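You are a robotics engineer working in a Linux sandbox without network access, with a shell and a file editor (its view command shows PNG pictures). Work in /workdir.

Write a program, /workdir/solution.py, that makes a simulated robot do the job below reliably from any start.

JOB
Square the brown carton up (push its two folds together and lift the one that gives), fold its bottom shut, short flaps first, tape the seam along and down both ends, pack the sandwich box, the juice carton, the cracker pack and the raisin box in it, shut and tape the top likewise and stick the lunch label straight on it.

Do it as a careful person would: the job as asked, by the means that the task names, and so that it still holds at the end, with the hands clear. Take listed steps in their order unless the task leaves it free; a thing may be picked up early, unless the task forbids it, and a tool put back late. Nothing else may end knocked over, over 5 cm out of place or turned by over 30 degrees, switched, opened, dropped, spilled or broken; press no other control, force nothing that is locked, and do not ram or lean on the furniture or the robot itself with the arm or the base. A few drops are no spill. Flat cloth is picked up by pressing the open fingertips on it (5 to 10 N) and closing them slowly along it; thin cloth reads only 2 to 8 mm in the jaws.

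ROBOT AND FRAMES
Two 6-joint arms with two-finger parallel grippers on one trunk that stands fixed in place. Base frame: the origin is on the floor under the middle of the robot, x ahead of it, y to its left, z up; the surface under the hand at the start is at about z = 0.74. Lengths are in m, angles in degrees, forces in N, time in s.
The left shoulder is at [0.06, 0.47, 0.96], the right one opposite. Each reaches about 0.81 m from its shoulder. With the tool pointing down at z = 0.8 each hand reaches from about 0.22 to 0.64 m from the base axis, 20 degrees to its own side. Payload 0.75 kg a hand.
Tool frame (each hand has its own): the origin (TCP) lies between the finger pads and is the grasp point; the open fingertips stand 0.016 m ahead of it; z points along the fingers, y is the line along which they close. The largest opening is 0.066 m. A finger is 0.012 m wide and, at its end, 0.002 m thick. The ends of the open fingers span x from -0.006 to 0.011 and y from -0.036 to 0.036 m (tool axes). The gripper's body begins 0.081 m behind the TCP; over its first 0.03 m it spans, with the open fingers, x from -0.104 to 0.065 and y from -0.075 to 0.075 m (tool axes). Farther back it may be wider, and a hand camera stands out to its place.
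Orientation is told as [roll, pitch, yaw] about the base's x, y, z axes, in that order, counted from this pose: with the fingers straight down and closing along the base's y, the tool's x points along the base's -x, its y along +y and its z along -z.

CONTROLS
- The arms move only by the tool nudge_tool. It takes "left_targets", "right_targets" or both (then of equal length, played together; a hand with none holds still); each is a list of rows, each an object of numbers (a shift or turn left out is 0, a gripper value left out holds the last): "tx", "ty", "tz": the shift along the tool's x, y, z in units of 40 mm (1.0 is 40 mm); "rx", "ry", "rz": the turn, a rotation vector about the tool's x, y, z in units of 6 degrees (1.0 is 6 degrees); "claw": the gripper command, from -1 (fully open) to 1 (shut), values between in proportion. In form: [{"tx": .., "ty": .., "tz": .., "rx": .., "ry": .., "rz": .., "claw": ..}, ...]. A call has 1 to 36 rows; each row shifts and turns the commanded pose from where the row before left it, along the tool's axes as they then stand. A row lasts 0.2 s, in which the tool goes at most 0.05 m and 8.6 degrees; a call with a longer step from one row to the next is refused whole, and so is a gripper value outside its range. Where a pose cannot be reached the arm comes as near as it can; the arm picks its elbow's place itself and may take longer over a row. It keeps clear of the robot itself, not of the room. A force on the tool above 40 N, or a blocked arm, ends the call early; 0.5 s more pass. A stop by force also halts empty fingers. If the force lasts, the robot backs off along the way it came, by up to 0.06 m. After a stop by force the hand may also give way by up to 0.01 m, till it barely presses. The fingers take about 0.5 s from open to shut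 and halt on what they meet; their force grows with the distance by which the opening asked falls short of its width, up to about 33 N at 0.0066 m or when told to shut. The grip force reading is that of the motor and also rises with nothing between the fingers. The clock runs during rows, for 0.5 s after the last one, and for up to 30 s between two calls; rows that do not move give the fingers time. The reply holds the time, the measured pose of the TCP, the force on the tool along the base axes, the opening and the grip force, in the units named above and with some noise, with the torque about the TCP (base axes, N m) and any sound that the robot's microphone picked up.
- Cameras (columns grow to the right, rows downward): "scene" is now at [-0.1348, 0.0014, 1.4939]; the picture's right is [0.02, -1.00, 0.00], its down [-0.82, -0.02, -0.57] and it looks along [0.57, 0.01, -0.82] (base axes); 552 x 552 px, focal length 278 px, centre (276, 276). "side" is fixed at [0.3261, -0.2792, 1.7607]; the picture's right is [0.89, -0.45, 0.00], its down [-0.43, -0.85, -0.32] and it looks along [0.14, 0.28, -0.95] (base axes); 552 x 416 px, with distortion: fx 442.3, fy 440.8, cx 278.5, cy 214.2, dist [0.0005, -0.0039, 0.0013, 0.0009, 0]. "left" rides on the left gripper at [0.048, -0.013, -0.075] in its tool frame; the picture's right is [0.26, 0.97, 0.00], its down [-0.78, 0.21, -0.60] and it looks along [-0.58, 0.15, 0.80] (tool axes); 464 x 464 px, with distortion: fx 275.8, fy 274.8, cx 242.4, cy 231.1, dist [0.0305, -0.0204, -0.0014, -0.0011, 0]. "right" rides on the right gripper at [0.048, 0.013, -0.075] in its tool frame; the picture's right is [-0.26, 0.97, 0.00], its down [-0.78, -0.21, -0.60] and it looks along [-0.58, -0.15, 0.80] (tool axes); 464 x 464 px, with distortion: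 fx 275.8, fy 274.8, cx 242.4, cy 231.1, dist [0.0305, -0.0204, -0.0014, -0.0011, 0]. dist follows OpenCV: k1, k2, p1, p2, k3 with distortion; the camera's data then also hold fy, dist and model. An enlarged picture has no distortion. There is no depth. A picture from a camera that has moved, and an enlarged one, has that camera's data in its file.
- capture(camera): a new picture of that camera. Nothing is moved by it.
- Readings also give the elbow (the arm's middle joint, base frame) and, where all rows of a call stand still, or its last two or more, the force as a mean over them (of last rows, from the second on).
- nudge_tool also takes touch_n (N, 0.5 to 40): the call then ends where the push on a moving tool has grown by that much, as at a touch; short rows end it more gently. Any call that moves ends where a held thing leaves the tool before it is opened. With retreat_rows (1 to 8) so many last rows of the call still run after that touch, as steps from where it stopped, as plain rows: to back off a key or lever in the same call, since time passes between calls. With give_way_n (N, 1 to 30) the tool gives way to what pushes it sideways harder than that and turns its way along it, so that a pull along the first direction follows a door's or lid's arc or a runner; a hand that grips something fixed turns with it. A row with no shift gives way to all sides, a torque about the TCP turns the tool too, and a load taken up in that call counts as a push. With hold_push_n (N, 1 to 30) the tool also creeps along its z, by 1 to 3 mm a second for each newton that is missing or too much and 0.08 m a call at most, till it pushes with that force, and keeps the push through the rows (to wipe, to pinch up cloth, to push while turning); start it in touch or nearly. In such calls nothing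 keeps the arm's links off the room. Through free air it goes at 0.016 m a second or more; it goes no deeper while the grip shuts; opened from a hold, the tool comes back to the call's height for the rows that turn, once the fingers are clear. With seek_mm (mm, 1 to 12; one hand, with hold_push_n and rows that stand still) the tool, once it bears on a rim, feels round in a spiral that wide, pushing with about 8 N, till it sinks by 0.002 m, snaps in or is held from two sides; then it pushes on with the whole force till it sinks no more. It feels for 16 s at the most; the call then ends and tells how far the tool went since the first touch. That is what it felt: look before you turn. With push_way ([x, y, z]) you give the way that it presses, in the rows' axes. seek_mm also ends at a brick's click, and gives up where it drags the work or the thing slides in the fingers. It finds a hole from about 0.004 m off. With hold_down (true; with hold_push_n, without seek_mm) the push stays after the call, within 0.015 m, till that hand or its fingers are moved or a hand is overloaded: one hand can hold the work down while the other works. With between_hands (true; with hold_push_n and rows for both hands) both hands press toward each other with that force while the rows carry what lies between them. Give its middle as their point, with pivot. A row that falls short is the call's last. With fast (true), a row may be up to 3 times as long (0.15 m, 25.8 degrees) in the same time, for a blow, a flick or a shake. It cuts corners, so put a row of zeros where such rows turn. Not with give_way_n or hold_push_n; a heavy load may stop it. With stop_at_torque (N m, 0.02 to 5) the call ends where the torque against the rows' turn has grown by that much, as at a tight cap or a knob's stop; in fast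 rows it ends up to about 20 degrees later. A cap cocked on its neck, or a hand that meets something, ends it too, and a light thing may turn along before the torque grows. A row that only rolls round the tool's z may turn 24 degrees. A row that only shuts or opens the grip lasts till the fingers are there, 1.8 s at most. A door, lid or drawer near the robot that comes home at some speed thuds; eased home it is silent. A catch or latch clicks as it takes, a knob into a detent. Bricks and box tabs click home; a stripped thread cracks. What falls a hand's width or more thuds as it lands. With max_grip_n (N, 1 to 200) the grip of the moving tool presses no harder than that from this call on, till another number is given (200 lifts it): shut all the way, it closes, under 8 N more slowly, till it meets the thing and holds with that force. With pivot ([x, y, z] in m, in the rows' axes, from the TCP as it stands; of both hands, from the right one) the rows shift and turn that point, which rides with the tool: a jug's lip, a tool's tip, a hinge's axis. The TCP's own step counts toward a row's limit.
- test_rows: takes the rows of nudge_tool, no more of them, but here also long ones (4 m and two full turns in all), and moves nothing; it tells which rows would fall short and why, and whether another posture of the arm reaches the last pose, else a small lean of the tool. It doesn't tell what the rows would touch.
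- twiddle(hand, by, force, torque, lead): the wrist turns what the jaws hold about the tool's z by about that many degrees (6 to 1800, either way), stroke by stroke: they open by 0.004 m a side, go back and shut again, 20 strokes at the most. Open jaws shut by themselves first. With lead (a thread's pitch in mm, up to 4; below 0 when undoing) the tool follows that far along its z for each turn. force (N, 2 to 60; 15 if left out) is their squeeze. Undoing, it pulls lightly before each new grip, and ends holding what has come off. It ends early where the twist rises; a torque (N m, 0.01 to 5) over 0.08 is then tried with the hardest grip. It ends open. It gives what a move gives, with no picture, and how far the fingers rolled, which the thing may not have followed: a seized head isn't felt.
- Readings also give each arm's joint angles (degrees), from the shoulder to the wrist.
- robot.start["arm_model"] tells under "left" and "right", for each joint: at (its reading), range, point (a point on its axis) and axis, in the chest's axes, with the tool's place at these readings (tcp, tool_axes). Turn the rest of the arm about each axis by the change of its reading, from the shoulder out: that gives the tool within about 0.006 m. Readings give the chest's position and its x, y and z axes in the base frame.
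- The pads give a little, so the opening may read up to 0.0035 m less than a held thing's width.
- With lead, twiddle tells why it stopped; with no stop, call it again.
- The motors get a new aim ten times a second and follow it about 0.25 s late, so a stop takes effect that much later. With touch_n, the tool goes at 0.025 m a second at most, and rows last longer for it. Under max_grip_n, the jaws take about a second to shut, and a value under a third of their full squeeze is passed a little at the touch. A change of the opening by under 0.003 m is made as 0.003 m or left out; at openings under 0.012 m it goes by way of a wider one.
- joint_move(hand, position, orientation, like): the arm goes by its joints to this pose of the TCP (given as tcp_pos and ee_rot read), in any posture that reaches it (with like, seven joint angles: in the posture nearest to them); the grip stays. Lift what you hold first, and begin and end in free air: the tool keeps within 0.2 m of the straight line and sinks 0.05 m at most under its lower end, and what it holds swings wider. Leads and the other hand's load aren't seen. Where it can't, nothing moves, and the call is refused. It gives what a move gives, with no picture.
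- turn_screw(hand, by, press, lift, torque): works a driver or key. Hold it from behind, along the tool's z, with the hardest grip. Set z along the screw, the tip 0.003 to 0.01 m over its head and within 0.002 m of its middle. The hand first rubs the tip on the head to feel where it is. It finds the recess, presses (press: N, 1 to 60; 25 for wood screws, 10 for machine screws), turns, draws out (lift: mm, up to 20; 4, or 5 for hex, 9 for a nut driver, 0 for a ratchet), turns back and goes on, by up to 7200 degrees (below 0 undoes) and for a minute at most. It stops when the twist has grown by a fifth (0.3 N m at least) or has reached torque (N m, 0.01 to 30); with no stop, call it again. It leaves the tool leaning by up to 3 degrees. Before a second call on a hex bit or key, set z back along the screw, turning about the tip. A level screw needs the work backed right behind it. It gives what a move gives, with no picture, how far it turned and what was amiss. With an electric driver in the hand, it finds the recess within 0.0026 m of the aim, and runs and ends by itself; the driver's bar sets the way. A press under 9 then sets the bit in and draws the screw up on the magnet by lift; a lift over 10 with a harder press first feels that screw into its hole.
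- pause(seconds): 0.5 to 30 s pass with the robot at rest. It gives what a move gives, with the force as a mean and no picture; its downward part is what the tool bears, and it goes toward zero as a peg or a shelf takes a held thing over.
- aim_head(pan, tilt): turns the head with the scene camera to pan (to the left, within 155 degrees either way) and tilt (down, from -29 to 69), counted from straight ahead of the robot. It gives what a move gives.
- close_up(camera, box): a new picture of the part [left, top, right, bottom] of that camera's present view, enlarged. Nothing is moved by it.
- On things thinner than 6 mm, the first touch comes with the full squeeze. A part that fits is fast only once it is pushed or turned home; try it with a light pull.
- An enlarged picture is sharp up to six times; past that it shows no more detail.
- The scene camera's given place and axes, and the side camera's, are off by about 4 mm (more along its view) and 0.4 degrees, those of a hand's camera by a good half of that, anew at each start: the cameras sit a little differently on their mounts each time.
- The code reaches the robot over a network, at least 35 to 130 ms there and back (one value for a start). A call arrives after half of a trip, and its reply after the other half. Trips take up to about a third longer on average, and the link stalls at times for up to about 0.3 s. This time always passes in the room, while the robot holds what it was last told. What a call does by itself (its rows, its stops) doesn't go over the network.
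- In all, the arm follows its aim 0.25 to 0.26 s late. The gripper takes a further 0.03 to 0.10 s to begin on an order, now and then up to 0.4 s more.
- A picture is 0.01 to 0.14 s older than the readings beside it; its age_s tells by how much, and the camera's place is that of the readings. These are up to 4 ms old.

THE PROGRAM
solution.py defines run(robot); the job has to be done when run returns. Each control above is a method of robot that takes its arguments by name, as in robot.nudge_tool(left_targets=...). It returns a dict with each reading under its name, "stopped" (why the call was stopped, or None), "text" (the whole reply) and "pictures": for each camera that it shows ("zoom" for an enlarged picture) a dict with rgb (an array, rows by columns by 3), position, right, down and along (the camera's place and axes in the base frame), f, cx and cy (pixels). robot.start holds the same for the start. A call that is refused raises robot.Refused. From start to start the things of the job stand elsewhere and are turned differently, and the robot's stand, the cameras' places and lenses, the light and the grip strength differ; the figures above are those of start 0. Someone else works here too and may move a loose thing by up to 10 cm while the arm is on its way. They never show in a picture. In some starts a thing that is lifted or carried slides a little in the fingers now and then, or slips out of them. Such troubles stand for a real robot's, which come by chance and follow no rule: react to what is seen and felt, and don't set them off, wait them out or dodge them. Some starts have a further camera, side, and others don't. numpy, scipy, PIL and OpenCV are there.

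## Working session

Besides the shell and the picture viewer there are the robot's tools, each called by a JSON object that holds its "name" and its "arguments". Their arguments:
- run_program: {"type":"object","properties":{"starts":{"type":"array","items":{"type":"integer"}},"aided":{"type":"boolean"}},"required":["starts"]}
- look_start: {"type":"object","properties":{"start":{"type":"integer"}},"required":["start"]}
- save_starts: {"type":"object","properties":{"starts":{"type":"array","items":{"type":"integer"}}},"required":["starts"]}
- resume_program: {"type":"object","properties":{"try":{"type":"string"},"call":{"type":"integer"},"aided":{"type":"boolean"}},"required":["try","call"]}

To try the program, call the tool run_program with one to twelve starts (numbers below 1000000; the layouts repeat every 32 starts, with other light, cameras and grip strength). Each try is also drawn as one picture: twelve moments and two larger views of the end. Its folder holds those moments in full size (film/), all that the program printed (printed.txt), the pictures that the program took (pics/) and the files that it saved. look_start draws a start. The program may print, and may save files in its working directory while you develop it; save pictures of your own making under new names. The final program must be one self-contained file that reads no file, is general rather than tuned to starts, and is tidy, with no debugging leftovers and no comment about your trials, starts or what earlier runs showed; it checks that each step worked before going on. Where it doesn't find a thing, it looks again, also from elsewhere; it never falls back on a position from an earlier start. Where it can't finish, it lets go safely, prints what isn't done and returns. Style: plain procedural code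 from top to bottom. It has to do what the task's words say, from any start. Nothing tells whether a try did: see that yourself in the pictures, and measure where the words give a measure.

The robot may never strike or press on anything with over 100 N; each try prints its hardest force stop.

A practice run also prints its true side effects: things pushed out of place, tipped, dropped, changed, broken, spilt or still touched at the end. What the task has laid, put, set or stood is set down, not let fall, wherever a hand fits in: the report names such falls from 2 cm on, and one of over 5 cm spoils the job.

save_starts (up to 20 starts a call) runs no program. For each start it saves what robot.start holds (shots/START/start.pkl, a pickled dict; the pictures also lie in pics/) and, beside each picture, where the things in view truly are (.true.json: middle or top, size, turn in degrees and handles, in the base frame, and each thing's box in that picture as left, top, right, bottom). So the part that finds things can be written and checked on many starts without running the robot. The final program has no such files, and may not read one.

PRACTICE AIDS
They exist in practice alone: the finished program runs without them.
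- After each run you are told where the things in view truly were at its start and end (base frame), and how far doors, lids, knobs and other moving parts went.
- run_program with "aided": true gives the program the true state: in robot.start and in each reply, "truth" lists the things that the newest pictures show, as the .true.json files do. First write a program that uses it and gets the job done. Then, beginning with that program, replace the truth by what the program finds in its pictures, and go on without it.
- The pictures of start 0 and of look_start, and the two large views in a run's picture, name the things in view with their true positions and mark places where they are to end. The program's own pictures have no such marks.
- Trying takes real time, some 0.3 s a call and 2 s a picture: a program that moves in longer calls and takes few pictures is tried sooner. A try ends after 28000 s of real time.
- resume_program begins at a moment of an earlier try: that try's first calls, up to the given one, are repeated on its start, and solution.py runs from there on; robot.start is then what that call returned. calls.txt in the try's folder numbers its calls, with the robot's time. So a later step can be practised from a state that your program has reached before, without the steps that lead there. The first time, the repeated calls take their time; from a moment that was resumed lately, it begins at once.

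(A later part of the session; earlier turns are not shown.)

```bash
cd /workdir && cat src/10_vision.py src/20_flat.py
```

```text
# ----------------------------------------------------------------- cameras

LENS = vec(0.048, 0, -0.075)  # about where a hand's camera sits in its tool frame


def project(cam, points):
    d = np.asarray(points, float) - cam["position"]
    depth = np.maximum(d @ cam["along"], 0.01)
    x, y = d @ cam["right"] / depth, d @ cam["down"] / depth
    if cam.get("dist") is not None:
        k1, k2, p1, p2, _ = cam["dist"]
        r = np.minimum(x * x + y * y, 1.5)
        gain = 1 + k1 * r + k2 * r * r
        x, y = x * gain + 2 * p1 * x * y + p2 * (r + 2 * x * x), y * gain + p1 * (r + 2 * y * y) + 2 * p2 * x * y
    return np.stack([cam["cx"] + cam["f"] * x, cam["cy"] + cam.get("fy", cam["f"]) * y], -1)


def ray(cam, pixels):
    pixels = np.asarray(pixels, float)
    x = x0 = (pixels[..., 0] - cam["cx"]) / cam["f"]
    y = y0 = (pixels[..., 1] - cam["cy"]) / cam.get("fy", cam["f"])
    if cam.get("dist") is not None:
        k1, k2, p1, p2, _ = cam["dist"]
        for _ in range(3):
            r = x * x + y * y
            gain = 1 + k1 * r + k2 * r * r
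            x, y = (x0 - 2 * p1 * x * y - p2 * (r + 2 * x * x)) / gain, (y0 - p1 * (r + 2 * y * y) - 2 * p2 * x * y) / gain
    return np.multiply.outer(x, cam["right"]) + np.multiply.outer(y, cam["down"]) + cam["along"]


def on_level(cam, pixels, z):
    d = ray(cam, pixels)
    return cam["position"] + d * ((z - cam["position"][2]) / d[..., 2])[..., None]


def carried(cam, by):
    """The camera, moved by a rigid motion."""
    turned = {k: by[1] @ cam[k] for k in ("right", "down", "along")}
    return dict(cam, position=by[0] + by[1] @ cam["position"], **turned)


def remounted(cam, error):
    """The camera, shifted and turned in its own axes."""
    A = np.column_stack([cam["right"], cam["down"], cam["along"]])
    R = turn(A @ error[3:])
    return carried(cam, (cam["position"] - R @ cam["position"] + A @ error[:3], R))


def hand_camera(raw, offset, mount):
    hand, q = raw["hand"], raw["joints"]
    return remounted(carried(raw, compose(forward(hand, q + offset), inverse(forward(hand, q)))), mount)


def raw_hand_picture(hand):
    picture = call("capture", camera=hand)["pictures"][hand]
    return dict(picture, hand=hand, joints=read_joints(hand))


def hand_picture(hand):
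    return hand_camera(raw_hand_picture(hand), S["offset"][hand], S["mount"][hand])


def aim_head(pan, tilt):
    call("aim_head", pan=pan, tilt=tilt)
    S["view"] = call("capture", camera="scene")["pictures"]["scene"]


def raw_head_picture(point, radius):
    view = S["view"]
    half = int(np.clip(radius * view["f"] / ((point - view["position"]) @ view["along"]), 20, 270))
    u, v = np.clip(project(view, point), half, np.array(view["rgb"].shape[1::-1]) - half).astype(int).tolist()
    return call("close_up", camera="scene", box=[u - half, v - half, u + half, v + half])["pictures"]["zoom"]


def head_picture(point, radius):
    """An enlarged picture from the head of what lies round this point."""
    return remounted(raw_head_picture(point, radius), S["head"])


def shades(cam):
    """Per pixel: how far red outweighs blue, how far it outweighs green, and the brightness."""
    if "shades" not in cam:
        f = cv2.GaussianBlur(cam["rgb"].astype(np.float32), (0, 0), 0.7)
        total = f.sum(2) + 12
        cam["shades"] = (f[..., 0] - f[..., 2]) / total, (f[..., 0] - f[..., 1]) / total, total / 3
    return cam["shades"]


def slab(origin, a, b, c):
    return origin + CORNERS @ np.array([a, b, c])


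def cover(cam, solids):
    """The pixels that these convex solids take up."""
    mask = np.zeros(cam["rgb"].shape[:2], np.uint8)
    for solid in solids:
        hull = cv2.convexHull(np.clip(np.round((project(cam, solid) - 0.5) * 8), -3e4, 3e4).astype(np.int32))
        cv2.fillConvexPoly(mask, hull, 1, shift=3)
    return mask > 0


def grown(mask, by):
    kernel = cv2.getStructuringElement(cv2.MORPH_ELLIPSE, (2 * abs(by) + 1,) * 2)
    return (cv2.dilate if by > 0 else cv2.erode)(mask.astype(np.uint8), kernel) > 0


def outline(cam, solids, spacing=5):
    """Points on the outline of the solids: a function that gives them in space, their pixels and their normals."""
    height, width = cam["rgb"].shape[:2]
    sides, owner, share, normals = [], [], [], []
    for k, corners in enumerate(project(cam, solids)):
        hull = cv2.convexHull(corners.astype(np.float32), returnPoints=False).ravel()
        a = corners[hull]
        d = np.roll(a, -1, 0) - a
        length = np.linalg.norm(d, axis=1) + 1e-9
        n = np.c_[d[:, 1], -d[:, 0]] / length[:, None]
        n *= np.sign(((a - corners.mean(0)) * n).sum(1))[:, None]
        sides.append((n, (a * n).sum(1)))
        for i, count in enumerate((np.minimum(length, 600) / spacing).astype(int)):
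            owner += [(k, hull[i], hull[(i + 1) % len(hull)])] * count
            share += [(j + 0.5) / count for j in range(count)]
            normals += [n[i]] * count
    owner, share, normals = np.array(owner, int).reshape(-1, 3), np.array(share)[:, None], np.array(normals).reshape(-1, 2)

    def in_space(s):
        return s[owner[:, 0], owner[:, 1]] * (1 - share) + s[owner[:, 0], owner[:, 2]] * share

    pixels = project(cam, in_space(solids))
    keep = (pixels.min(1) > 3) & (pixels[:, 0] < width - 3) & (pixels[:, 1] < height - 3)
    for k, (n, reach) in enumerate(sides):
        keep &= (((pixels + 0.4 * normals) @ n.T - reach).max(1) > 0) | (owner[:, 0] == k)
    owner, share = owner[keep], share[keep]
    return in_space, pixels[keep], normals[keep]


def edge_offsets(inside, usable, pixels, normals, reach):
    """How far along each normal `inside` turns negative, and whether it does so within reach."""
    s = np.arange(-reach - 3, reach + 3.01, 0.5)
    at = pixels[:, None] + normals[:, None] * s[None, :, None] - 0.5
    at = [at[..., 1], at[..., 0]]
    v = map_coordinates(inside, at, order=1, mode="nearest")
    ok = map_coordinates(usable.astype(np.float32), at, order=1) > 0.9
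    here, there = v[:, 6:-7], v[:, 7:-6]
    edge = (here > 0) & (there <= 0) & (v[:, :-13] > 0) & (v[:, 13:] < 0) & ok[:, :-13] & ok[:, 13:] & ok[:, 6:-7]
    offset = s[6:-7] + 0.5 * here / np.maximum(here - there, 1e-6)
    best = np.arange(len(v)), np.where(edge, np.abs(offset), 1e3).argmin(1)
    return offset[best], edge[best]


def fit_outlines(views, start, spread, reaches, mean=None):
    """Adjust numbers till model outlines lie on the edges seen.

    A view is (model, inside, usable, numbers): model(x) gives a camera and solids and depends on x[numbers].
    Returns the numbers and, per view, the share and the count of outline points that found their edge.
    """
    x, spread = np.array(start, float), np.array(spread, float)
    mean = x.copy() if mean is None else mean
    for reach in reaches:
        blocks = []
        for model, inside, usable, numbers in views:
            in_space, pixels, normals = outline(*model(x))
            offset, found = edge_offsets(inside, usable, pixels, normals, reach)
            slopes = np.zeros((len(pixels), len(x)))
            for i in numbers:
                cam, solids = model(x + np.eye(len(x))[i] * spread[i] / 100)
                slopes[:, i] = ((project(cam, in_space(solids)) - pixels) * normals).sum(1) * 100
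            blocks.append((slopes[found], offset[found], usable[pixels[:, 1].astype(int), pixels[:, 0].astype(int)].sum()))
        J, r, d = np.vstack([b[0] for b in blocks]), np.concatenate([b[1] for b in blocks]), np.zeros(len(x))
        for _ in range(8):
            w = 1 / (1 + ((r - J @ d) / max(0.8, reach / 6)) ** 2) ** 2 / 9
            d = np.linalg.solve(J.T @ (J * w[:, None]) + np.eye(len(x)), J.T @ (w * r) - (x - mean) / spread)
        x += d * spread
    hits = np.array([(np.abs(offset - slopes @ d) < 1.8).sum() for slopes, offset, _ in blocks])
    return x, hits / np.maximum([b[2] for b in blocks], 1), hits


def card_colour(cam, solids):
    """`inside` and `usable` for brown card, from the colours on and round the solids."""
    warm, red, light = shades(cam)
    body = cover(cam, solids)
    on = body & (light > 0.45 * np.percentile(light, 85))
    if on.sum() < 50:
        return np.full(warm.shape, -1, np.float32), np.zeros(warm.shape, bool)
    level = np.median(light[on])
    around = grown(body, 30) & ~body & (light > 0.9 * level)
    plain = np.percentile(warm[around], 30) if around.any() else 0.03
    card = max(np.median(warm[on]), plain + 0.05)
    return warm - (card + plain) / 2, (light > 0.4 * level) & (red < np.median(red[on]) + 0.09)


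def plan_view(cam, centre, half, z, scale):
    """The picture redrawn from above for things at height z, and the place of each of its pixels."""
    dy, dx = np.meshgrid(np.arange(half[1], -half[1], -scale), np.arange(half[0], -half[0], -scale))
    places = np.dstack([centre[0] + dx, centre[1] + dy, np.full_like(dx, z)])
    at = (project(cam, places) - 0.5).astype(np.float32)
    return {"rgb": cv2.remap(cam["rgb"], at[..., 0], at[..., 1], cv2.INTER_LINEAR)}, places


def blobs(mask, least):
    count, labels, stats, _ = cv2.connectedComponentsWithStats(mask.astype(np.uint8), connectivity=4)
    order = sorted(range(1, count), key=lambda k: -stats[k, cv2.CC_STAT_AREA])
    return [labels == k for k in order if stats[k, cv2.CC_STAT_AREA] >= least]


def bounding_box(points):
    """Middle, long side, short side and the long side's direction of the least rectangle round these places."""
    (x, y), (a, b), angle = cv2.minAreaRect((points[:, :2] * 1000).astype(np.float32))
    return vec(x, y, 0) / 1000, max(a, b) / 1000, min(a, b) / 1000, angle if a >= b else angle + 90


# the range of hues, and the least saturation at each of them
COLOURS = {"red": ((-16, 11), (0.28, 0.28)), "orange": ((12, 28), (0.33, 0.33)), "yellow": ((34, 42, 46, 76), (0.62, 0.55, 0.14, 0.14)),
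           "blue": ((-155, -125), (0.27, 0.27)), "green": ((105, 160), (0.25, 0.25)), "tape": ((20, 40), (0.56, 0.56)),
           "card": ((20, 46), (0.2, 0.2))}


def hsv(cam):
    """Hue, saturation and brightness, with the colour cast taken out and the whitest things at about 1."""
    if "hsv" not in cam:
        f = cv2.GaussianBlur(cam["rgb"].astype(np.float32), (0, 0), 0.7) + 1
        top, light = f.max(2), np.percentile(f.max(2), 90)
        plain = (f.min(2) > 0.75 * top) & (top > 0.5 * light) & (top < 250)
        white = np.median(f[plain] / top[plain, None], 0) if plain.sum() > 500 else np.ones(3)
        hue, saturation, value = cv2.split(cv2.cvtColor((f / white / light).astype(np.float32), cv2.COLOR_RGB2HSV))
        cam["hsv"] = wrap(hue), saturation, value
    return cam["hsv"]


def colour(cam, name):
    hue, saturation, value = hsv(cam)
    return ((saturation > np.interp(hue, *COLOURS[name], left=2, right=2)) & (value > 0.13)).astype(np.float32)


def under(cam, weights, solids):
    """The sum of the weights over the pixels that these convex solids take up, and the count of those pixels."""
    points = project(cam, solids) - 0.5
    low = np.clip(np.floor(points.min((0, 1))), 0, weights.shape[::-1]).astype(int)
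    high = np.clip(np.ceil(points.max((0, 1))) + 1, 0, weights.shape[::-1]).astype(int)
    if np.any(high <= low):
        return 0.0, 1
    mask = np.zeros((high - low)[::-1], np.uint8)
    for corners in np.clip(np.round((points - low) * 8), -3e4, 3e4).astype(np.int32):
        cv2.fillConvexPoly(mask, cv2.convexHull(corners), 1, shift=3)
    count = cv2.countNonZero(mask)
    return cv2.mean(weights[low[1]:high[1], low[0]:high[0]], mask)[0] * count, max(count, 1)


def share(cam, weights, solids):
    total, count = under(cam, weights, solids)
    return total / count


def climb(score, start, steps, rounds=5):
    """The numbers near the start that score best, by a pattern search with ever smaller steps."""
    x, best = np.array(start, float), score(np.array(start, float))
    for size in 0.5 ** np.arange(rounds):
        for _ in range(12):
            before = best
            for d in np.diag(steps)[np.array(steps) > 0] * size:
                for sign in (1, -1):
                    value = score(x + sign * d)
                    if value > best:
                        x, best = x + sign * d, value
                        break
            if best == before:
                break
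    return x, best


def scattered(cam, mask, near, radius, spacing):
    """Places round this one and level with it, so far apart, that are seen on the mask."""
    offsets = np.arange(-radius, radius + 1e-6, spacing)
    plan = near + np.stack(np.meshgrid(offsets, offsets, [0]), -1).reshape(-1, 3)
    at = project(cam, plan) - 0.5
    return plan[(map_coordinates(mask, [at[:, 1], at[:, 0]], order=1) > 0.5) & (np.linalg.norm(plan - near, axis=1) <= radius)]


def best_of(score, starts, steps, keep=3):
    """Climb from the most promising starts."""
    return max([climb(score, x, steps, 3) for x in sorted(starts, key=score)[-keep:]], key=lambda found: found[1], default=(None, -9))


def views_of(hand, point, radius):
    """Pictures of what lies round this point: from the head, and then from a hand above it."""
    yield head_picture(point, radius)
    park(*HANDS)
    yield head_picture(point, radius)
    for azimuth, tilt in ((0, 15), (-40, 35), (40, 35)):
        way = heading(bearing(hand, point) + azimuth, tilt)
        R = axes(way, x=-Z) @ axes(vec(-0.58, -0.15 * SIDE[hand], 0.8), x=X).T
        q = ease(hand, [(point - 0.42 * way - R @ LENS, R)])[0]
        if q is not None:
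            travel(hand, q)
            yield hand_picture(hand)


def seek(name, find, hand, point, radius):
    for cam in views_of(hand, point, radius):
        found = find(cam)
        if found is not None:
            return found
    raise Trouble(f"the {name} is not to be seen")


# ------------------------------------------- the flat carton and calibration

LONG, SHORT, HIGH, FLAP, CARD = 0.21, 0.15, 0.101, 0.0755, 0.004
TIP = HIGH / 2 + FLAP
FLAT = (0.18, TIP)  # half the sides of the flat carton


def flat_solids(x, y, yaw):
    """The walls and flaps of the flat carton; yaw runs from its left fold to its right one."""
    short, long, left, solids = SHORT * vec(cosd(2), 0, sind(2)), LONG * X, vec(-0.18, 0, CARD), []
    for start, along, half in ((-0.18 * X, long, TIP), (0.03 * X, short, TIP - CARD), (left, short, TIP - CARD), (left + short, long, TIP)):
        solids.append(slab(start - HIGH / 2 * Y, along, HIGH * Y, CARD * Z))
        solids.append(slab(start + 0.003 * unit(along) - half * Y, along - 0.006 * unit(along), 2 * half * Y, CARD * Z))
    return np.array(solids) @ rz(yaw).T + vec(x, y, TABLE)


def rough_flat_carton(cam):
    """The flat carton as the largest even brown rectangle on the table."""
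    plan, places = plan_view(cam, vec(0.42, -0.03), (0.32, 0.42), TABLE + 0.01, 0.003)
    warm, red, light = shades(plan)
    bright = light > 0.75 * np.percentile(light, 90)
    table = np.percentile(warm[bright], 25)
    best = None
    for step_up in (0.04, 0.07, 0.1):
        brown = (warm > table + step_up) & (red < 0.72 * warm + 0.02) & (light > 0.5 * np.percentile(light, 90))
        brown = grown(grown(grown(brown, 2), -14), 12)
        for blob in blobs(brown, 3000)[:2]:
            middle, a, b, angle = bounding_box(places[blob])
            miss = abs(a - 0.357) + abs(b - 0.252)
            if best is None or miss < best[0]:
                best = miss, vec(middle[0], middle[1], wrap(angle + 90, 180) - 90)
    return best[1] if best and best[0] < 0.14 else None


def find_flat_carton():
    for _ in range(3):
        raw = raw_head_picture(vec(0.42, -0.03, TABLE), 0.36)
        cam = remounted(raw, S["head"])
        guess = rough_flat_carton(cam)
        if guess is not None:
            view = (lambda x: (cam, flat_solids(*x)), *card_colour(cam, flat_solids(*guess)), range(3))
            x, agreement, _ = fit_outlines([view], guess, (0.03, 0.03, 10), (30, 20, 10, 5, 3))
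            if agreement[0] > 0.3:
                return x, raw
        park(*HANDS)
    raise Trouble("the flat carton is not to be seen")


def calibration_poses(hand, middle):
    """Well-spread postures of the wrist from which the hand's camera has the whole carton in view."""
    s = SIDE[hand]
    sight = vec(-0.44, -0.19 * s, 0.88)
    options = []
    for azimuth in range(-180, 180, 30):
        for tilt in (15, 35, 50):
            way = heading(bearing(hand, middle) + azimuth, tilt)
            for roll in range(0, 360, 45):
                R = axes(way, x=Z + 0.01 * X) @ rz(roll) @ axes(sight, x=X).T
                pose = (middle - 0.4 * way - R @ LENS, R)
                if 0.2 < pose[0][0] < 0.5 and pose[0][2] > 0.92 and s * pose[0][1] < 0.1 and R[2, 2] < 0.1:
                    options += [(q, pose) for q in postures(hand, pose, 8) if abs(q[3]) < 100 and abs(q[4]) > 20 and q[2] > 40]
    chosen = []
    for wish in ((0, 80, 0), (70, 60, 90), (-20, 60, 140), (-70, 50, -30), (0, 45, -120), (40, -45, 60)):
        chosen.append(min(options, key=lambda o: norm((o[0][3:] - wish) * (1, 1.3, 0.6))))
    return chosen


def calibrate():
    """Find the offsets of the joints and of the cameras by looking at the flat carton with all of them."""
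    park(*HANDS)
    aim_head(0, 50)
    flat, raw = find_flat_carton()
    shots = {}
    for hand in HANDS + HANDS:
        if hand in shots:
            continue
        pictures = []
        for q, pose in calibration_poses(hand, vec(flat[0], flat[1], TABLE)):
            travel(hand, q)
            pictures.append(raw_hand_picture(hand))
        park(hand)
        before, (flat, raw) = flat, find_flat_carton()
        if norm((flat - before) * (1, 1, 0.003)) < 0.004:
            shots[hand] = (flat, raw, pictures)
    if len(shots) < 2:
        raise Trouble("the carton does not lie still")
    solve_calibration(shots)


def solve_calibration(shots):
    spread = np.r_[[0.004] * 3, [0.4] * 3, np.tile(np.r_[0.02, 0.02, 3, 1, 0.5, 0.5, 3, 1.5, 3, [0.0023] * 3, [0.25] * 3], 2)]
    start, views = np.zeros(36), []
    for k, (hand, (flat, raw, pictures)) in zip((6, 21), shots.items()):
        start[k:k + 3] = flat
        solids = flat_solids(*flat)
        views.append((lambda x, k=k, raw=raw: (remounted(raw, x[:6]), flat_solids(*x[k:k + 3])),
                      *card_colour(raw, solids), [*range(6), *range(k, k + 3)]))
        for p in pictures:
            views.append((lambda x, k=k, p=p: (hand_camera(p, x[k + 3:k + 9], x[k + 9:k + 15]), flat_solids(*x[k:k + 3])),
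                          *card_colour(p, solids), range(k, k + 15)))
    x, agreement, _ = fit_outlines(views, start, spread, (40, 30, 18, 10, 5, 3, 3))
    if np.median(agreement) < 0.5:
        raise Trouble("the cameras do not agree about the carton")
    S["head"] = x[:6]
    for k, hand in zip((6, 21), shots):
        S["offset"][hand], S["mount"][hand] = x[k + 3:k + 9], x[k + 9:k + 15]
        S["aim"][hand] = S["aim"][hand] + S["offset"][hand]
    S["carton"] = x[21:24]
    note("calibrated", np.median(agreement))
```

```bash
cd /workdir && cat src/30_things.py src/40_carton.py
```

```text
# --------------------------------------------------------- the loose things

def block(centre, sides):
    return (centre + (CORNERS - 0.5) * sides)[None]


def drum(x, y, radius, low, high):
    return np.array([[(x + radius * cosd(a), y + radius * sind(a), z) for a in range(0, 360, 18) for z in (low, high)]])


def lying(x, z):
    """The pose of a thing from its place and yaw on the table."""
    return vec(x[0], x[1], z), rz(x[2])


def numbers_of(pose):
    return vec(pose[0][0], pose[0][1], atand(pose[1][1, 0], pose[1][0, 0]))


PACKS = {"sandwich box": ("yellow", vec(0.125, 0.052, 0.04)), "juice carton": ("orange", vec(0.118, 0.047, 0.038)),
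         "cracker pack": ("blue", vec(0.1, 0.045, 0.028)), "raisin box": ("red", vec(0.062, 0.042, 0.022))}
TRAY_TOP, GUN_LEVEL, LABEL_LEVEL = TABLE + 0.004, TABLE + 0.029, TABLE + 0.075
LEFT_SIDE, RIGHT_SIDE = vec(0.42, 0.33, TABLE), vec(0.43, -0.33, TABLE)
ROLLER, ROLLER_RADIUS = vec(0.141, -0.047, 0), 0.012
HANDLE = block(vec(-0.093, -0.017, 0), (0.128, 0.02, 0.03))
ROLL, HUB = drum(0.033, 0.0105, 0.054, -0.023, 0.025), drum(0.033, 0.0105, 0.037, 0.024, 0.025)
LABEL, LABEL_BAND = block(0 * X, (0.114, 0.076, 0)), block(0.045 * X, (0.024, 0.076, 0))


def settle(cam, parts, pose, steps=(0.004, 0.004, 2)):
    """The pose on the table, near this one, at which the solids of all parts best cover their weights."""
    def score(x):
        return sum(under(cam, weights, placed(lying(x, pose[0][2]), solids))[0] for weights, solids in parts)

    return lying(climb(score, numbers_of(pose), steps)[0], pose[0][2])


def stands_out(cam, mask, pose, solid, margin):
    """How much more of the mask lies on the solid than on and round it."""
    wider = solid + np.sign(solid - solid.mean(1)) * (margin, margin, 0)
    return share(cam, mask, placed(pose, solid)) - share(cam, mask, placed(pose, wider))


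def pack_mask(cam, name, near):
    """The patches of a pack's colour and of about its size, their white stripes and letters filled in."""
    mask = np.zeros(cam["rgb"].shape[:2], bool)
    for patch in blobs(colour(cam, PACKS[name][0]), 30):
        if bounding_box(on_level(cam, np.argwhere(patch)[::3, ::-1], near[2]))[1] < 0.21:
            mask |= patch
    stripe = int(min(0.012 * cam["f"] / norm(near - cam["position"]), 35))
    return grown(grown(mask, stripe), -stripe).astype(np.float32)


def find_pack(cam, name, near, radius):
    solid = block(0 * X, PACKS[name][1])
    near = vec(near[0], near[1], TRAY_TOP + PACKS[name][1][2] / 2)
    own = pack_mask(cam, name, near)
    starts = [vec(p[0], p[1], yaw) for p in scattered(cam, own, near, radius, 0.014) for yaw in range(0, 180, 30)]
    x, score = best_of(lambda x: stands_out(cam, own, lying(x, near[2]), solid, 0.018), starts, (0.008, 0.008, 8))
    return settle(cam, [(own - 0.3, solid)], lying(x, near[2])) if score > 0.25 else None


def note_pack(name, pose):
    S["at"][name] = pose
    mark(name, pose, -PACKS[name][1] / 2, PACKS[name][1] / 2)


def look_for_packs():
    """Find the one blue thing, and then the other packs and the tray beside it."""
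    blue = seek("cracker pack", lambda cam: find_pack(cam, "cracker pack", LEFT_SIDE, 0.36), "left", LEFT_SIDE, 0.34)[0]
    for name in PACKS:
        note_pack(name, seek(name, lambda cam: find_pack(cam, name, blue, 0.18), "left", blue, 0.24))
    a, b = S["at"]["sandwich box"][0], S["at"]["raisin box"][0]
    mark("tray", lying([*(a + b)[:2] / 2, atand(*(a - b)[1::-1])], TABLE), (-0.148, -0.085, 0), (0.152, 0.085, 0.01))


def gun_parts(cam):
    red, tape = colour(cam, "red"), colour(cam, "tape")
    return [(2 * red - 1, HANDLE), (red - 0.5, HUB), (np.maximum(red, tape) - 0.5, ROLL)]


def find_gun(cam):
    red, tape = colour(cam, "red"), colour(cam, "tape")

    def score(x):
        pose = lying(x, GUN_LEVEL)
        return stands_out(cam, red, pose, HANDLE, 0.02) + share(cam, red, placed(pose, HUB)) / 2 + share(cam, tape, placed(pose, ROLL))

    handles = scattered(cam, red, vec(0.35, -0.28, GUN_LEVEL), 0.3, 0.016)
    x, best = best_of(score, [vec(*(p - rz(yaw) @ HANDLE[0].mean(0))[:2], yaw) for p in handles for yaw in range(-150, -20, 15)], (0.008, 0.008, 4))
    return settle(cam, gun_parts(cam), lying(x, GUN_LEVEL)) if best > 1.15 else None


def note_gun(pose):
    S["at"]["gun"] = pose
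    mark("gun", pose, (-0.03, -0.06, -0.029), (0.154, 0.065, 0.029))
    mark("gun handle", pose, (-0.157, -0.027, -0.029), (-0.03, -0.007, 0.015))


def look_for_gun():
    near = seek("tape gun", find_gun, "right", RIGHT_SIDE, 0.33)
    cam = head_picture(near[0], 0.18)
    note_gun(settle(cam, gun_parts(cam), near))


def label_parts(cam):
    green = colour(cam, "green")
    return [(np.maximum(green, hsv(cam)[2] > 0.68) - 0.5, LABEL), (green - 0.5, LABEL_BAND)]


def find_label(cam, near, radius, yaws=range(-75, 76, 15)):
    """The label lying level with this place; its x runs from the white end to the green one."""
    parts, bands = label_parts(cam), scattered(cam, colour(cam, "green"), near, radius, 0.01)
    starts = [vec(*(p - 0.045 * heading(yaw))[:2], yaw) for p in bands for yaw in yaws]
    x, score = best_of(lambda x: sum(share(cam, weights, placed(lying(x, near[2]), solid)) for weights, solid in parts), starts, (0.006, 0.006, 6))
    return settle(cam, parts, lying(x, near[2])) if score > 0.45 else None


def look_for_feeder():
    near = seek("label", lambda cam: find_label(cam, vec(0.53, -0.3, LABEL_LEVEL), 0.3), "right", RIGHT_SIDE, 0.33)
    cam = head_picture(near[0], 0.11)
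    S["at"]["label"] = settle(cam, label_parts(cam), near)
    mark("feeder", S["at"]["label"], (-0.057, -0.06, -0.075), (0.086, 0.06, 0.001))


def look_for_table_edge():
    """Find where the bright table top begins in front of the robot, and keep the work off its back."""
    plan, places = plan_view(head_picture(vec(0.3, 0, TABLE), 0.45), vec(0.3, 0), (0.14, 0.4), TABLE, 0.003)
    light = shades(plan)[2]
    bright = (light > 0.8 * np.percentile(light[:15], 85)).mean(1) > 0.1
    S["edge"] = places[np.argmin(np.r_[bright[:-1], False]), 0, 0]
    back = max(0.58, S["edge"] + 0.34, footprint(S["carton"], FLAT)[:, 0].max() + 0.01)
    mark("back", (back * X + TABLE * Z, np.eye(3)), (0, -0.22), (0.3, 0.21, 0.27))


def survey():
    look_for_table_edge()
    look_for_packs()
    look_for_gun()
    look_for_feeder()


# -------------------------------------------------------- seeing the carton
# Its axes: the origin in the middle of the walls, x along the seam, z toward the end that is being worked on.

ON_FLAPS, ON_BOTTOM, ON_SIDE, ON_END = TABLE + vec(0.126, 0.052, 0.079, 0.109)  # heights of the origin
END, FLANK, LID = 0.109, 0.079, 0.053  # from the origin to a short wall, a long wall and the shut flaps
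OPEN, CREASED, ROOF, SHUT = (0, 0, 0, 0), (75, 75, 0, 0), (80, 80, 52, 52), (90, 90, 90, 90)  # the short flaps, the long flaps
HIDDEN = 0.232  # up to here the robot itself hides the table from its head
MATCH = 0.14  # the most that a shape may differ from the card seen
TOWARD_ROBOT = (np.zeros(3), ry(-90))


def carton_solids(flaps, depth):
    """The body, reaching so far below the origin, and the four upper flaps at these angles."""
    solids = [slab(vec(-END, -FLANK, -depth), 2 * END * X, 2 * FLANK * Y, (depth + 0.05) * Z)]
    for s, a, b in zip((-1, 1), flaps[:2], flaps[2:]):
        solids.append(slab(vec(0.105 * s, -0.074, 0.0465), FLAP * vec(-s * sind(a), 0, cosd(a)), 0.148 * Y, CARD * vec(s * cosd(a), 0, sind(a))))
        solids.append(slab(vec(-0.103, 0.075 * s, 0.0505), 0.206 * X, FLAP * vec(0, -s * sind(b), cosd(b)), CARD * vec(0, s * cosd(b), sind(b))))
    return np.array(solids)


def standing(level, flaps):
    """The shape of the standing carton, for numbers that give its place, its yaw and perhaps its upper flaps' angles."""
    return lambda x: placed(lying(x, level), carton_solids(x[3:] if len(x) > 3 else flaps, level - TABLE))


def on_end(x):
    return placed(compose(lying(x, ON_END), TOWARD_ROBOT), carton_solids(OPEN, LID))


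def as_tube(x):
    """The carton lying on a long wall, its short walls raised by the fourth number."""
    angle = np.clip(x[3], 2, 135)
    long, short = (LONG + 2 * CARD * sind(angle)) * X, SHORT * vec(cosd(angle), 0, sind(angle)) + (CARD + CARD * sind(angle)) * Z
    return placed(lying(x, TABLE), slab(-(long + short[0] * X) / 2 - TIP * Y, long, 2 * TIP * Y, short)[None])


def carton_picture():
    park(*HANDS)
    return head_picture(vec(*S["carton"][:2], TABLE + 0.08), 0.29)


def fit_carton(cam, shape, start):
    """The numbers for which this shape best covers the card in the picture, and the share of its rim that does not match."""
    card = colour(cam, "card")
    in_view = on_level(cam, np.dstack(np.indices(card.shape)[::-1]), TABLE)[..., 0] > HIDDEN
    weights = card - (1 - card) * (hsv(cam)[2] > 0.3) * in_view
    steps = vec(0.012, 0.012, 6, 10, 10, 10, 10)[:len(start)]

    def score(x):
        return under(cam, weights, shape(x))[0] - 0.5 * np.abs(x - start)[3:].sum()

    def judged(x):
        x = climb(score, x, steps * (np.arange(len(x)) < 3), 2)[0]
        for k in range(3, len(x)):
            x = max([x] + [np.r_[x[:k], angle, x[k + 1:]] for angle in range(0, 91, 10)], key=score)
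        view = (lambda x: (cam, shape(x)), cv2.GaussianBlur(weights, (0, 0), 1), weights != 0, range(len(x)))
        x = fit_outlines([view], climb(score, x, steps, 3)[0], steps, (10, 6, 4))[0]
        body = cover(cam, shape(x))
        rim = np.r_[-weights[grown(body, -2) & ~grown(body, -14)], weights[grown(body, 14) & ~grown(body, 2)]]
        return x, (rim > 0).sum() / max((rim != 0).sum(), 1) if (weights[body] > 0).mean() > 0.4 else 1.0

    best = judged(np.array(start, float))
    if best[1] > MATCH / 2:
        others = [np.r_[start[:3] + vec(a, b, yaw), start[3:]] for a in (-0.07, 0, 0.07) for b in (-0.07, 0, 0.07) for yaw in (-40, 0, 40)]
        best = min(best, judged(best_of(score, others, steps, 2)[0]), key=lambda found: found[1])
    return best


def mark_carton(level, top):
    mark("carton", lying(S["carton"], level), (-END, -FLANK, TABLE - level), (END, FLANK, top))


def see_carton(level, up, facing, flaps=False):
    """The pose of the standing carton, its x about the given way; with `flaps`, also the angles of the upper flaps."""
    for _ in range(2):
        x, miss = fit_carton(carton_picture(), standing(level, up), np.r_[S["carton"][:2], facing + wrap(S["carton"][2] - facing, 180), up if flaps else []])
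        seen("standing", x, miss, level)
        if miss < MATCH:
            S["carton"] = vec(x[0], x[1], facing + wrap(x[2] - facing, 180))
            mark_carton(level, LID + FLAP * cosd(np.clip(min(x[3:] if flaps else up), 0, 90)))
            return (lying(S["carton"], level), x[3:]) if flaps else lying(S["carton"], level)
    raise Trouble("the carton does not stand as it should")


# ------------------------------------------------- choosing where to work

def best_place(cost, wish, steps):
    """The numbers near those wished for at which the cost is least."""
    def score(x):
        return -cost(x) - 0.02 * np.sum(((x - wish) / np.maximum(steps, 1e-9)) ** 2)

    x, value = climb(score, wish, steps, 3)
    if value < -2:
        others = [wish + 3 * (vec(*k) - 1) * steps for k in np.ndindex(*[3] * len(wish))]
        x, value = max((x, value), best_of(score, others, steps, 2), key=lambda found: found[1])
    note("place", x, round(cost(x), 2))
    return x


def cramped(x, support):
    """A penalty for a standing carton that is near other things, or whose middle is not so far in from the table's edge."""
    return 4 * crowding(footprint(x, (END, FLANK))) + 20 * lack(x[0] - S["edge"], support)


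def strains(ways):
    return sum(strain(hand, way) for hand, way in ways.items())
```

```bash
cd /workdir && cat src/45_square.py src/50_shut.py
```

```text
# ---------------------------------------------- squaring up and turning over

OUTER_TIP = vec(0.002, -0.033, 0.016)


def on_flat(hand, flat, height=0.008):
    """The open fingertips pressed on the flat carton."""
    point = placed(lying(flat, TABLE), vec(-0.13 if hand == "left" else 0.09, -0.03, height))
    return tip_at(point, axes(heading(bearing(hand, point), 12), y=-heading(flat[2])))


def drag_way(flat, goal, bulge):
    return [flat + (goal - flat) * t + np.r_[bulge, 0] * sind(180 * t) for t in np.linspace(0, 1, 7)]


def drag_flat(flat, goal):
    def cost(bulge):
        return sum(crowding(footprint(x, FLAT), 0.015) for x in drag_way(flat, goal, bulge)[1:-1])

    way = drag_way(flat, goal, best_place(cost, vec(0, 0), (0.015, 0.015)))
    for h in HANDS:
        approach(h, [on_flat(h, flat, 0.07)] + [on_flat(h, x) for x in way], grip=0.066)
    move(*[on_flat(h, flat, 0.03) for h in HANDS])
    move(*[on_flat(h, flat) for h in HANDS], speed=0.04)
    move(*[[on_flat(h, x) for x in way] for h in HANDS], speed=0.05)
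    move(*[on_flat(h, goal, 0.08) for h in HANDS])


def leaning(lean):
    return axes(vec(sind(lean), 0.15, -cosd(lean)), x=-Y)


def slid(angle, slide):
    """How far the bottom wall has been pushed to the right when the short walls are at this angle."""
    return np.interp(angle, slide[1:], (0, slide[0]))


def at_left_fold(flat, slide, angle, gap=0.0):
    point = vec(-0.18 + slid(angle, slide) - gap, 0, np.interp(angle, (14, 32, 60), (0.002, 0.007, 0.012)))
    return compose(lying(flat, TABLE), tip_at(point, leaning(np.interp(angle, (15, 50, 88), (20, 22, 43)))))


def at_right_fold(flat, slide, angle, gap=0.0, lean=-24):
    point = vec(0.03 + slid(angle, slide) + SHORT * cosd(angle) + gap, 0, CARD + SHORT * sind(angle))
    return compose(lying(flat, TABLE), (point - leaning(lean) @ OUTER_TIP, leaning(lean)))


def squaring_ways(flat, slide, first=2):
    angles = np.linspace(first, 88, 4)
    return {"left": [at_left_fold(flat, slide, first, 0.015)] + [at_left_fold(flat, slide, a) for a in angles],
            "right": [at_right_fold(flat, slide, first, 0.015)] + [at_right_fold(flat, slide, a) for a in angles]
            + [at_right_fold(flat, slide, a, lean=-18) for a in (110, 134)]}


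def moved_along(x, by):
    return x[:3] + np.r_[by * heading(x[2])[:2], 0]


def mark_tube(x, angle):
    half = END + SHORT / 2 * abs(cosd(angle))
    mark("carton", lying(x, TABLE), (-half, -TIP), (half, TIP, 2 * CARD + SHORT * sind(angle)))


def squaring_cost(x):
    flat, slide = x[:3], (x[3], 32, 80)
    room = 4 * crowding(footprint(flat, FLAT), 0.015)
    support = 10 * lack(placed(lying(flat, TABLE), np.array([(-0.18, -0.05, 0), (0.18, -0.05, 0)]))[:, 0].min() - S["edge"], 0.005)
    tube = lying(moved_along(flat, x[3] - SHORT / 2), ON_SIDE)
    clamps = {h: [compose(tube, clamping(h, FIRST_ROLL, gap)) for gap in (0, 0.02)] for h in HANDS}
    return room + support + strains(squaring_ways(flat, slide)) + strains(clamps) + 10 * lack(0.14 - x[3], 0)


def push_folds(flat, first, distance):
    """Push the folds together till the right one rises, lift it, and bend the walls on till they stay square."""
    slide, u = (distance, max(first, 32), max(first + 10, 80)), heading(flat[2])
    S["point"]["right"] = OUTER_TIP
    for h, way in squaring_ways(flat, slide, first).items():
        approach(h, [shifted(way[0], 0.08 * Z)] + way, grip=0 if h == "left" else 0.066)
    move(at_left_fold(flat, slide, first, 0.015), at_right_fold(flat, slide, first, 0.015), speed=0.08)
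    move(at_left_fold(flat, slide, first), at_right_fold(flat, slide, first), speed=0.03)
    for angles, squeeze, press, options in (((2,), 22, 0, dict(least=8, rest=3)), ((6, 14), 22, 0, dict(speed=0.03, rest=2)),
                                            ((20, 26, 32), 6, 3, dict(speed=0.06)), ((42, 52, 62, 72, 80, 88), 2, 4, dict(speed=0.06))):
        angles = [a for a in angles if a >= first]
        if angles:
            move([at_left_fold(flat, slide, a) for a in angles], [at_right_fold(flat, slide, a) for a in angles],
                 push={"left": squeeze * u, "right": -squeeze * u - press * Z}, **options)
            watch(angles[-1])
    go("right", at_right_fold(flat, slide, 88, lean=-18), push=-1.5 * u - 9 * Z, least=3)
    go("left", shifted(at_left_fold(flat, slide, 88, 0.02), 0.01 * Z), push=0 * Z)
    step("left", 0.15 * Z - 0.05 * u)
    S["carton"] = moved_along(flat, distance - SHORT / 2)
    mark_tube(S["carton"], 90)
    park("left")
    arc = [at_right_fold(flat, slide, a, lean=-18) for a in np.linspace(88, 134, 7)]
    go("right", arc[1:], push=-u - 5 * Z, speed=0.07)
    call("pause", seconds=20)
    watch("over")
    go("right", arc[-2::-1], push=-4 * Z, speed=0.07)
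    step("right", 0.02 * Z, push=0 * Z)
    S["point"]["right"] = 0.016 * Z
    step("right", 0.06 * Z + 0.08 * u)


def see_tube(cam):
    x, miss = min((fit_carton(cam, as_tube, np.r_[S["carton"], angle]) for angle in (2, 88)), key=lambda found: found[1])
    seen("tube", x, miss)
    return x[:3], x[3], miss


def square_up():
    x, angle, miss = see_tube(carton_picture())
    if miss > MATCH:
        raise Trouble("the carton does not lie as it should")
    if angle < 8:
        x, angle = find_flat_carton()[0], 2
    S["carton"] = x
    mark_tube(x, angle)
    if abs(angle - 90) < 8:
        return True
    if angle > 2:
        flat, first = moved_along(x, SHORT / 2 * (1 - cosd(angle))), min(angle, 75)
        slide = best_place(lambda s: strains(squaring_ways(flat, (s[0], first, first + 10), first)), vec(0), (0.02,))[0]
        return push_folds(flat, first, np.clip(slide, 0, 0.13))
    here = np.r_[x, best_place(lambda s: squaring_cost(np.r_[x, s]), vec(0.12), (0.02,))]
    there = best_place(squaring_cost, vec(max(0.39, S["edge"] + 0.08), 0.02, -90, 0.12), (0.02, 0.02, 6, 0.02))
    apart = norm((here - there)[:3] * (1, 1, 0.003))
    if apart > 0.06 or (apart > 0.012 and squaring_cost(here) > squaring_cost(there) + 1):
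        drag_flat(x, there[:3])
        S["carton"] = there[:3]
    else:
        push_folds(x, 2, here[3])


# Half the distance between the clamped walls, the place held on them, the height of the origin while it rolls,
# and how far the hands lean back at first.
FIRST_ROLL, SECOND_ROLL = (END, vec(0, -0.012, 0.038), TABLE + 0.165, 45), (FLANK, vec(0, -0.02, 0.02), TABLE + 0.183, 25)


def clamping(hand, roll, gap=0.0):
    """The open fingertips on a wall, in axes whose x runs from the left hand to the right one."""
    s, up = -SIDE[hand], rx(roll[3]) @ Z
    return tip_at(roll[1] - s * (roll[0] + gap) * X, axes(s * cosd(9) * X - sind(9) * up, x=-up))


def roll_ways(start, end, roll):
    """The hands' ways as they lift the carton between them, turn its near side up and set it down."""
    frames = [start]
    for t in np.linspace(0, 1, 7):
        p, R = blend(start, end, t)
        frames.append((vec(p[0], p[1], roll[2]), R @ rx(-90 * t)))
    frames.append((end[0] - 0.004 * Z, end[1] @ rx(-90)))
    return {h: [compose(start, clamping(h, roll, 0.015))] + [compose(f, clamping(h, roll)) for f in frames]
            + [compose(frames[-1], clamping(h, roll, 0.02))] for h in HANDS}


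def roll_over(start, end, roll):
    ways, a, b = roll_ways(start, end, roll), start[1][:, 0], end[1][:, 0]
    for h in HANDS:
        approach(h, [shifted(ways[h][0], 0.1 * Z + 0.01 * SIDE[h] * a)] + ways[h], grip=0.066)
    move(*[way[0] for way in ways.values()])
    move(*[way[1] for way in ways.values()], speed=0.04)
    move(*[way[1] for way in ways.values()], push={"left": 10 * a, "right": -10 * a}, least=3)
    watch("clamped")
    move(*[way[2:-2] for way in ways.values()], speed=0.08, push={"left": 10 * b, "right": -10 * b})
    watch("rolled")
    move(*[way[-2] for way in ways.values()], speed=0.05)
    watch("down")
    move(*[way[-1] for way in ways.values()], push={h: 0 * Z for h in HANDS}, speed=0.06)
    move(*[shifted(ways[h][-1], 0.13 * Z + 0.02 * SIDE[h] * b) for h in HANDS])


def stand_bottom_up():
    cam = carton_picture()
    x, angle, miss = see_tube(cam)
    other, other_miss = fit_carton(cam, standing(ON_FLAPS, OPEN), S["carton"])
    seen("on flaps", other, other_miss, ON_FLAPS)
    if other_miss < min(miss, MATCH):
        S["carton"] = other
        return True
    if miss > MATCH or abs(angle - 90) > 12:
        raise Trouble("the carton does not lie as it should")
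    mark_tube(x, angle)
    start = lying(moved_along(x, FIRST_ROLL[1][2] * cosd(angle)), ON_SIDE)

    def cost(x):
        carton = lying(x, ON_FLAPS)
        return cramped(x, 0.08) + strains(roll_ways(start, carton, FIRST_ROLL)) + strains(creasing_ways(carton, 140)) + strain("right", [compose(carton, NEAR_FLAP[1])])

    goal = best_place(cost, vec(max(0.365, S["edge"] + 0.085), -0.01, -90), (0.02, 0.02, 6))
    roll_over(start, lying(goal, ON_FLAPS), FIRST_ROLL)
    S["carton"] = goal
    mark_carton(ON_FLAPS, TIP)


LEFT_FLAP = tip_at(vec(0, 0.077, 0.0925), axes(-cosd(30) * Z - sind(30) * X, x=-X))
NEAR_FLAP = [tip_at(vec(0.01, -0.077, 0.096), axes(-cosd(lean) * Z - sind(lean) * X, x=X)) for lean in (11, 24)]


def righting_way(x, goal):
    """The left hand's way as it takes the carton by a long flap from lying on its end to standing upright."""
    corners, way = slab(vec(-END, -FLANK, -LID), 2 * END * X, 2 * FLANK * Y, (LID + TIP) * Z), []
    for t in np.linspace(0, 1, 9):
        p, R = blend(compose(lying(x, ON_END), TOWARD_ROBOT), lying(goal + (0, 0, 180), ON_BOTTOM), t)
        way.append(compose((vec(p[0], p[1], TABLE - (corners @ R[2]).min() + 0.012 * abs(sind(180 * t)) ** 0.5), R), LEFT_FLAP))
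    return [compose(way[0], (-0.06 * Z, np.eye(3)))] + way


def packing_place():
    return vec(max(0.36, S["edge"] + 0.085), 0, -105)


def lay_on_end():
    cam = carton_picture()
    x, miss = fit_carton(cam, standing(ON_FLAPS, SHUT), S["carton"])
    other, other_miss = fit_carton(cam, on_end, S["carton"])
    seen("taped", x, miss, ON_FLAPS)
    seen("on end", other, other_miss, ON_END)
    if other_miss < min(miss, MATCH):
        S["carton"] = other
        return True
    if miss > MATCH:
        raise Trouble("the carton does not stand as it should")
    start = lying((x[0], x[1], wrap(x[2] + 20, 180) - 110), ON_FLAPS)

    def cost(x):
        ways = roll_ways(start, lying(x - (0, 0, 90), ON_END), SECOND_ROLL)
        return cramped(x - (0.03, 0, 0), 0.06) + strains(ways) + strain("left", righting_way(x, packing_place())[:5])

    goal = best_place(cost, vec(max(0.425, S["edge"] + 0.11), 0, -10), (0.02, 0.02, 6))
    roll_over(start, lying(goal - (0, 0, 90), ON_END), SECOND_ROLL)
    S["carton"] = goal
    mark("carton", lying(goal, ON_END), (-TIP, -FLANK, -END), (LID, FLANK, END))


def stand_upright():
    cam = carton_picture()
    x, miss = fit_carton(cam, on_end, S["carton"])
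    other, other_miss = fit_carton(cam, standing(ON_BOTTOM, OPEN), S["carton"])
    seen("on end", x, miss, ON_END)
    seen("upright", other, other_miss, ON_BOTTOM)
    if other_miss < min(miss, MATCH):
        S["carton"] = other
        return True
    if miss > MATCH:
        raise Trouble("the carton does not lie as it should")
    mark("carton", lying(x, ON_END), (-TIP, -FLANK, -END), (LID, FLANK, END))

    def cost(goal):
        carton = lying(goal, ON_BOTTOM)
        packing = sum(strain("left", stowing_way(lying(goal + (0, 0, 180), ON_BOTTOM), name)[::2]) for name in PACKS)
        return cramped(goal, 0.07) + strain("left", righting_way(x, goal)) + packing + strains(creasing_ways(carton, 130)) + strain("right", [compose(carton, NEAR_FLAP[1])])

    goal = best_place(cost, packing_place(), (0.02, 0.02, 6))
    way = righting_way(x, goal)
    approach("left", way, grip=0.05)
    go("left", way[1], speed=0.07)
    pinch_flap("left")
    go("left", way[2:], speed=0.08, spin=25)
    watch("righted")
    S["carton"] = goal
    mark_carton(ON_BOTTOM, TIP)
    jaws("left", 0.03)
    step("left", 0.07 * Z)


def pinch_flap(hand):
    width = jaws(hand, 0, 4)
    note("flap", width)


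# ------------------------------------------------------------------ folding

SHORT_RIM, LONG_RIM = 0.048, 0.051  # the flaps' hinges above the carton's origin


def on_short_flap(carton, hand, angle, gap=0.0055):
    """The shut fingertips on the outside of this hand's short flap, folded so far."""
    s, lean = -SIDE[hand], np.interp(angle, (0, 90, 145), (35, 27, 18))
    point = vec(-0.105 * s, 0.006, SHORT_RIM) + ry(s * angle) @ vec(-gap * s, 0, 0.06)
    return compose(carton, tip_at(point, axes(vec(s * sind(lean), 0.08, -cosd(lean)), x=-Y)))


def creasing_ways(carton, most):
    return {h: [on_short_flap(carton, h, 0, 0.035)] + [on_short_flap(carton, h, a) for a in np.linspace(0, most, 5)] for h in HANDS}


def fold_short_flaps(level):
    carton, angles = see_carton(level, CREASED, -90, flaps=True)
    if min(angles[:2]) > 30:
        return True
    most = 140 if level == ON_FLAPS else 130
    for h, way in creasing_ways(carton, most).items():
        approach(h, way, grip=0)
    move(*[[on_short_flap(carton, h, a) for a in range(0, most + 1, 10)] for h in HANDS], speed=0.07)
    call("pause", seconds=13)
    watch("creasing")
    move(*[[on_short_flap(carton, h, a, 0.012) for a in range(most - 10, 40, -15)] for h in HANDS], speed=0.08)
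    move(*[shifted(aim_of(h), 0.05 * Z + 0.03 * SIDE[h] * carton[1][:, 0]) for h in HANDS])


def on_long_flap(carton, hand, angle):
    """The side of the shut fingers on the edge of this hand's long flap, folded so far."""
    s, lean = -SIDE[hand], np.interp(angle, (30, 70, 88), (91, 76, 66))
    R = axes(vec(0, -s * sind(lean), -cosd(lean)), x=s * Z)
    edge = vec(-0.02 * s, 0.075 * s, LONG_RIM) + rx(s * angle) @ vec(0, 0.004 * s, 0.076)
    return compose(carton, (edge - R @ vec(-0.0096 * s, 0, 0.002), R))


def on_both_short_flaps(carton, height):
    return compose(carton, tip_at(vec(0, -0.015, LONG_RIM + height), axes(0.36 * Y - Z, x=Y - 0.17 * X)))


def across_seam(carton, along, across, height=0.0):
    """The left hand's shut fingers lying on the long flaps."""
    R = axes(heading(-72, 71), x=Z)
    return compose(carton, (vec(along, across, LONG_RIM + 0.003 + height) - R @ vec(-0.006, 0, 0.016), R))


def taping_cost(x, level):
    """How hard it is to fold the long flaps, to tape them and to do the next step with the carton here."""
    carton, held = lying(x, level), hanging(44, 0, 0)
    cost = cramped(x, 0.055) + strains({h: [on_long_flap(carton, h, a) for a in (0, 45, 88)] for h in HANDS})
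    cost += strain("right", [compose(carton, NEAR_FLAP[0])]) + strain("right", [on_both_short_flaps(carton, z) for z in (0.1, 0)])
    cost += strain("left", [across_seam(carton, 0, -0.04, 0.06), across_seam(carton, 0, -0.032), across_seam(carton, 0.02, 0.045)])
    way = taping_way(carton, held)
    gun = np.vstack([placed(compose(pose, held), GUN_POINTS) for pose in way])
    cost += strain("right", way) + lack(gap_to(gun, BODY), 0.02) + crowding(gun, 0.02, ("carton", "gun", "gun handle"))
    if level == ON_BOTTOM:
        return cost + strain("right", labelling_way(carton)[::3])
    return cost + strains({h: [compose(lying(x - (0, 0, 90), level), clamping(h, SECOND_ROLL, 0.015))] for h in HANDS})


def turn_for_taping(level):
    carton = see_carton(level, CREASED, -60)
    goal = best_place(lambda x: taping_cost(x, level), vec(max(0.355, S["edge"] + 0.06), -0.05, -28), (0.02, 0.02, 6))
    if norm((S["carton"] - goal) * (1, 1, 0.0025)) < 0.02:
        return True
    ways = [[compose(blend(carton, lying(goal, level), t), grasp) for t in np.linspace(0, 1, 9)] for grasp in NEAR_FLAP]
    way = min(ways, key=lambda way: strain("right", way))
    approach("right", [shifted(way[0], 0.07 * Z)] + way, grip=0.04)
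    go("right", way[0], speed=0.07)
    pinch_flap("right")
    go("right", way, spin=25)
    S["carton"] = goal
    mark_carton(level, TIP)
    jaws("right", 0.03)
    step("right", 0.06 * Z)


def fold_long_flaps(level):
    carton, angles = see_carton(level, (75, 75, 25, 25), -30, flaps=True)
    if min(angles[2:]) > 36:
        return True
    w = carton[1][:, 1]
    left, right = ([on_long_flap(carton, h, a) for a in range(0, 89, 8)] for h in HANDS)
    approach("left", [shifted(left[0], 0.03 * Z + 0.03 * w)] + left, grip=0)
    approach("right", [on_both_short_flaps(carton, z) for z in (0.1, 0)], grip=0.066)
    go("right", on_both_short_flaps(carton, 0.03))
    go("right", on_both_short_flaps(carton, -0.016), speed=0.04)
    go("left", shifted(left[0], 0.008 * Z), speed=0.06)
    go("left", left[:2], speed=0.04, push=-6 * Z - 1.5 * w)
    go("left", left[2:7], speed=0.05, push=-8 * Z)
    watch("48")
    go("right", [shifted(on_both_short_flaps(carton, z), -out * w) for z, out in ((0.04, 0.015), (0.11, 0.04))])
    go("left", left[7:], speed=0.04)
    approach("right", [shifted(right[0], 0.03 * Z - 0.03 * w)] + right, grip=0)
    go("right", shifted(right[0], 0.008 * Z), speed=0.06)
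    go("right", right[:2], speed=0.04, push=-6 * Z + 1.5 * w)
    go("right", right[2:6], speed=0.05, push=-8 * Z)
    watch("40")
    go("left", [on_long_flap(carton, "left", a) for a in (75, 60, 45)], speed=0.05, push=0 * Z)
    step("left", 0.04 * Z + 0.03 * w)
    go("right", right[6:], speed=0.04)
    call("pause", seconds=6)
    go("right", [on_long_flap(carton, "right", a) for a in (75, 60, 45)], speed=0.05, push=0 * Z)
    step("right", 0.04 * Z - 0.05 * w)
```

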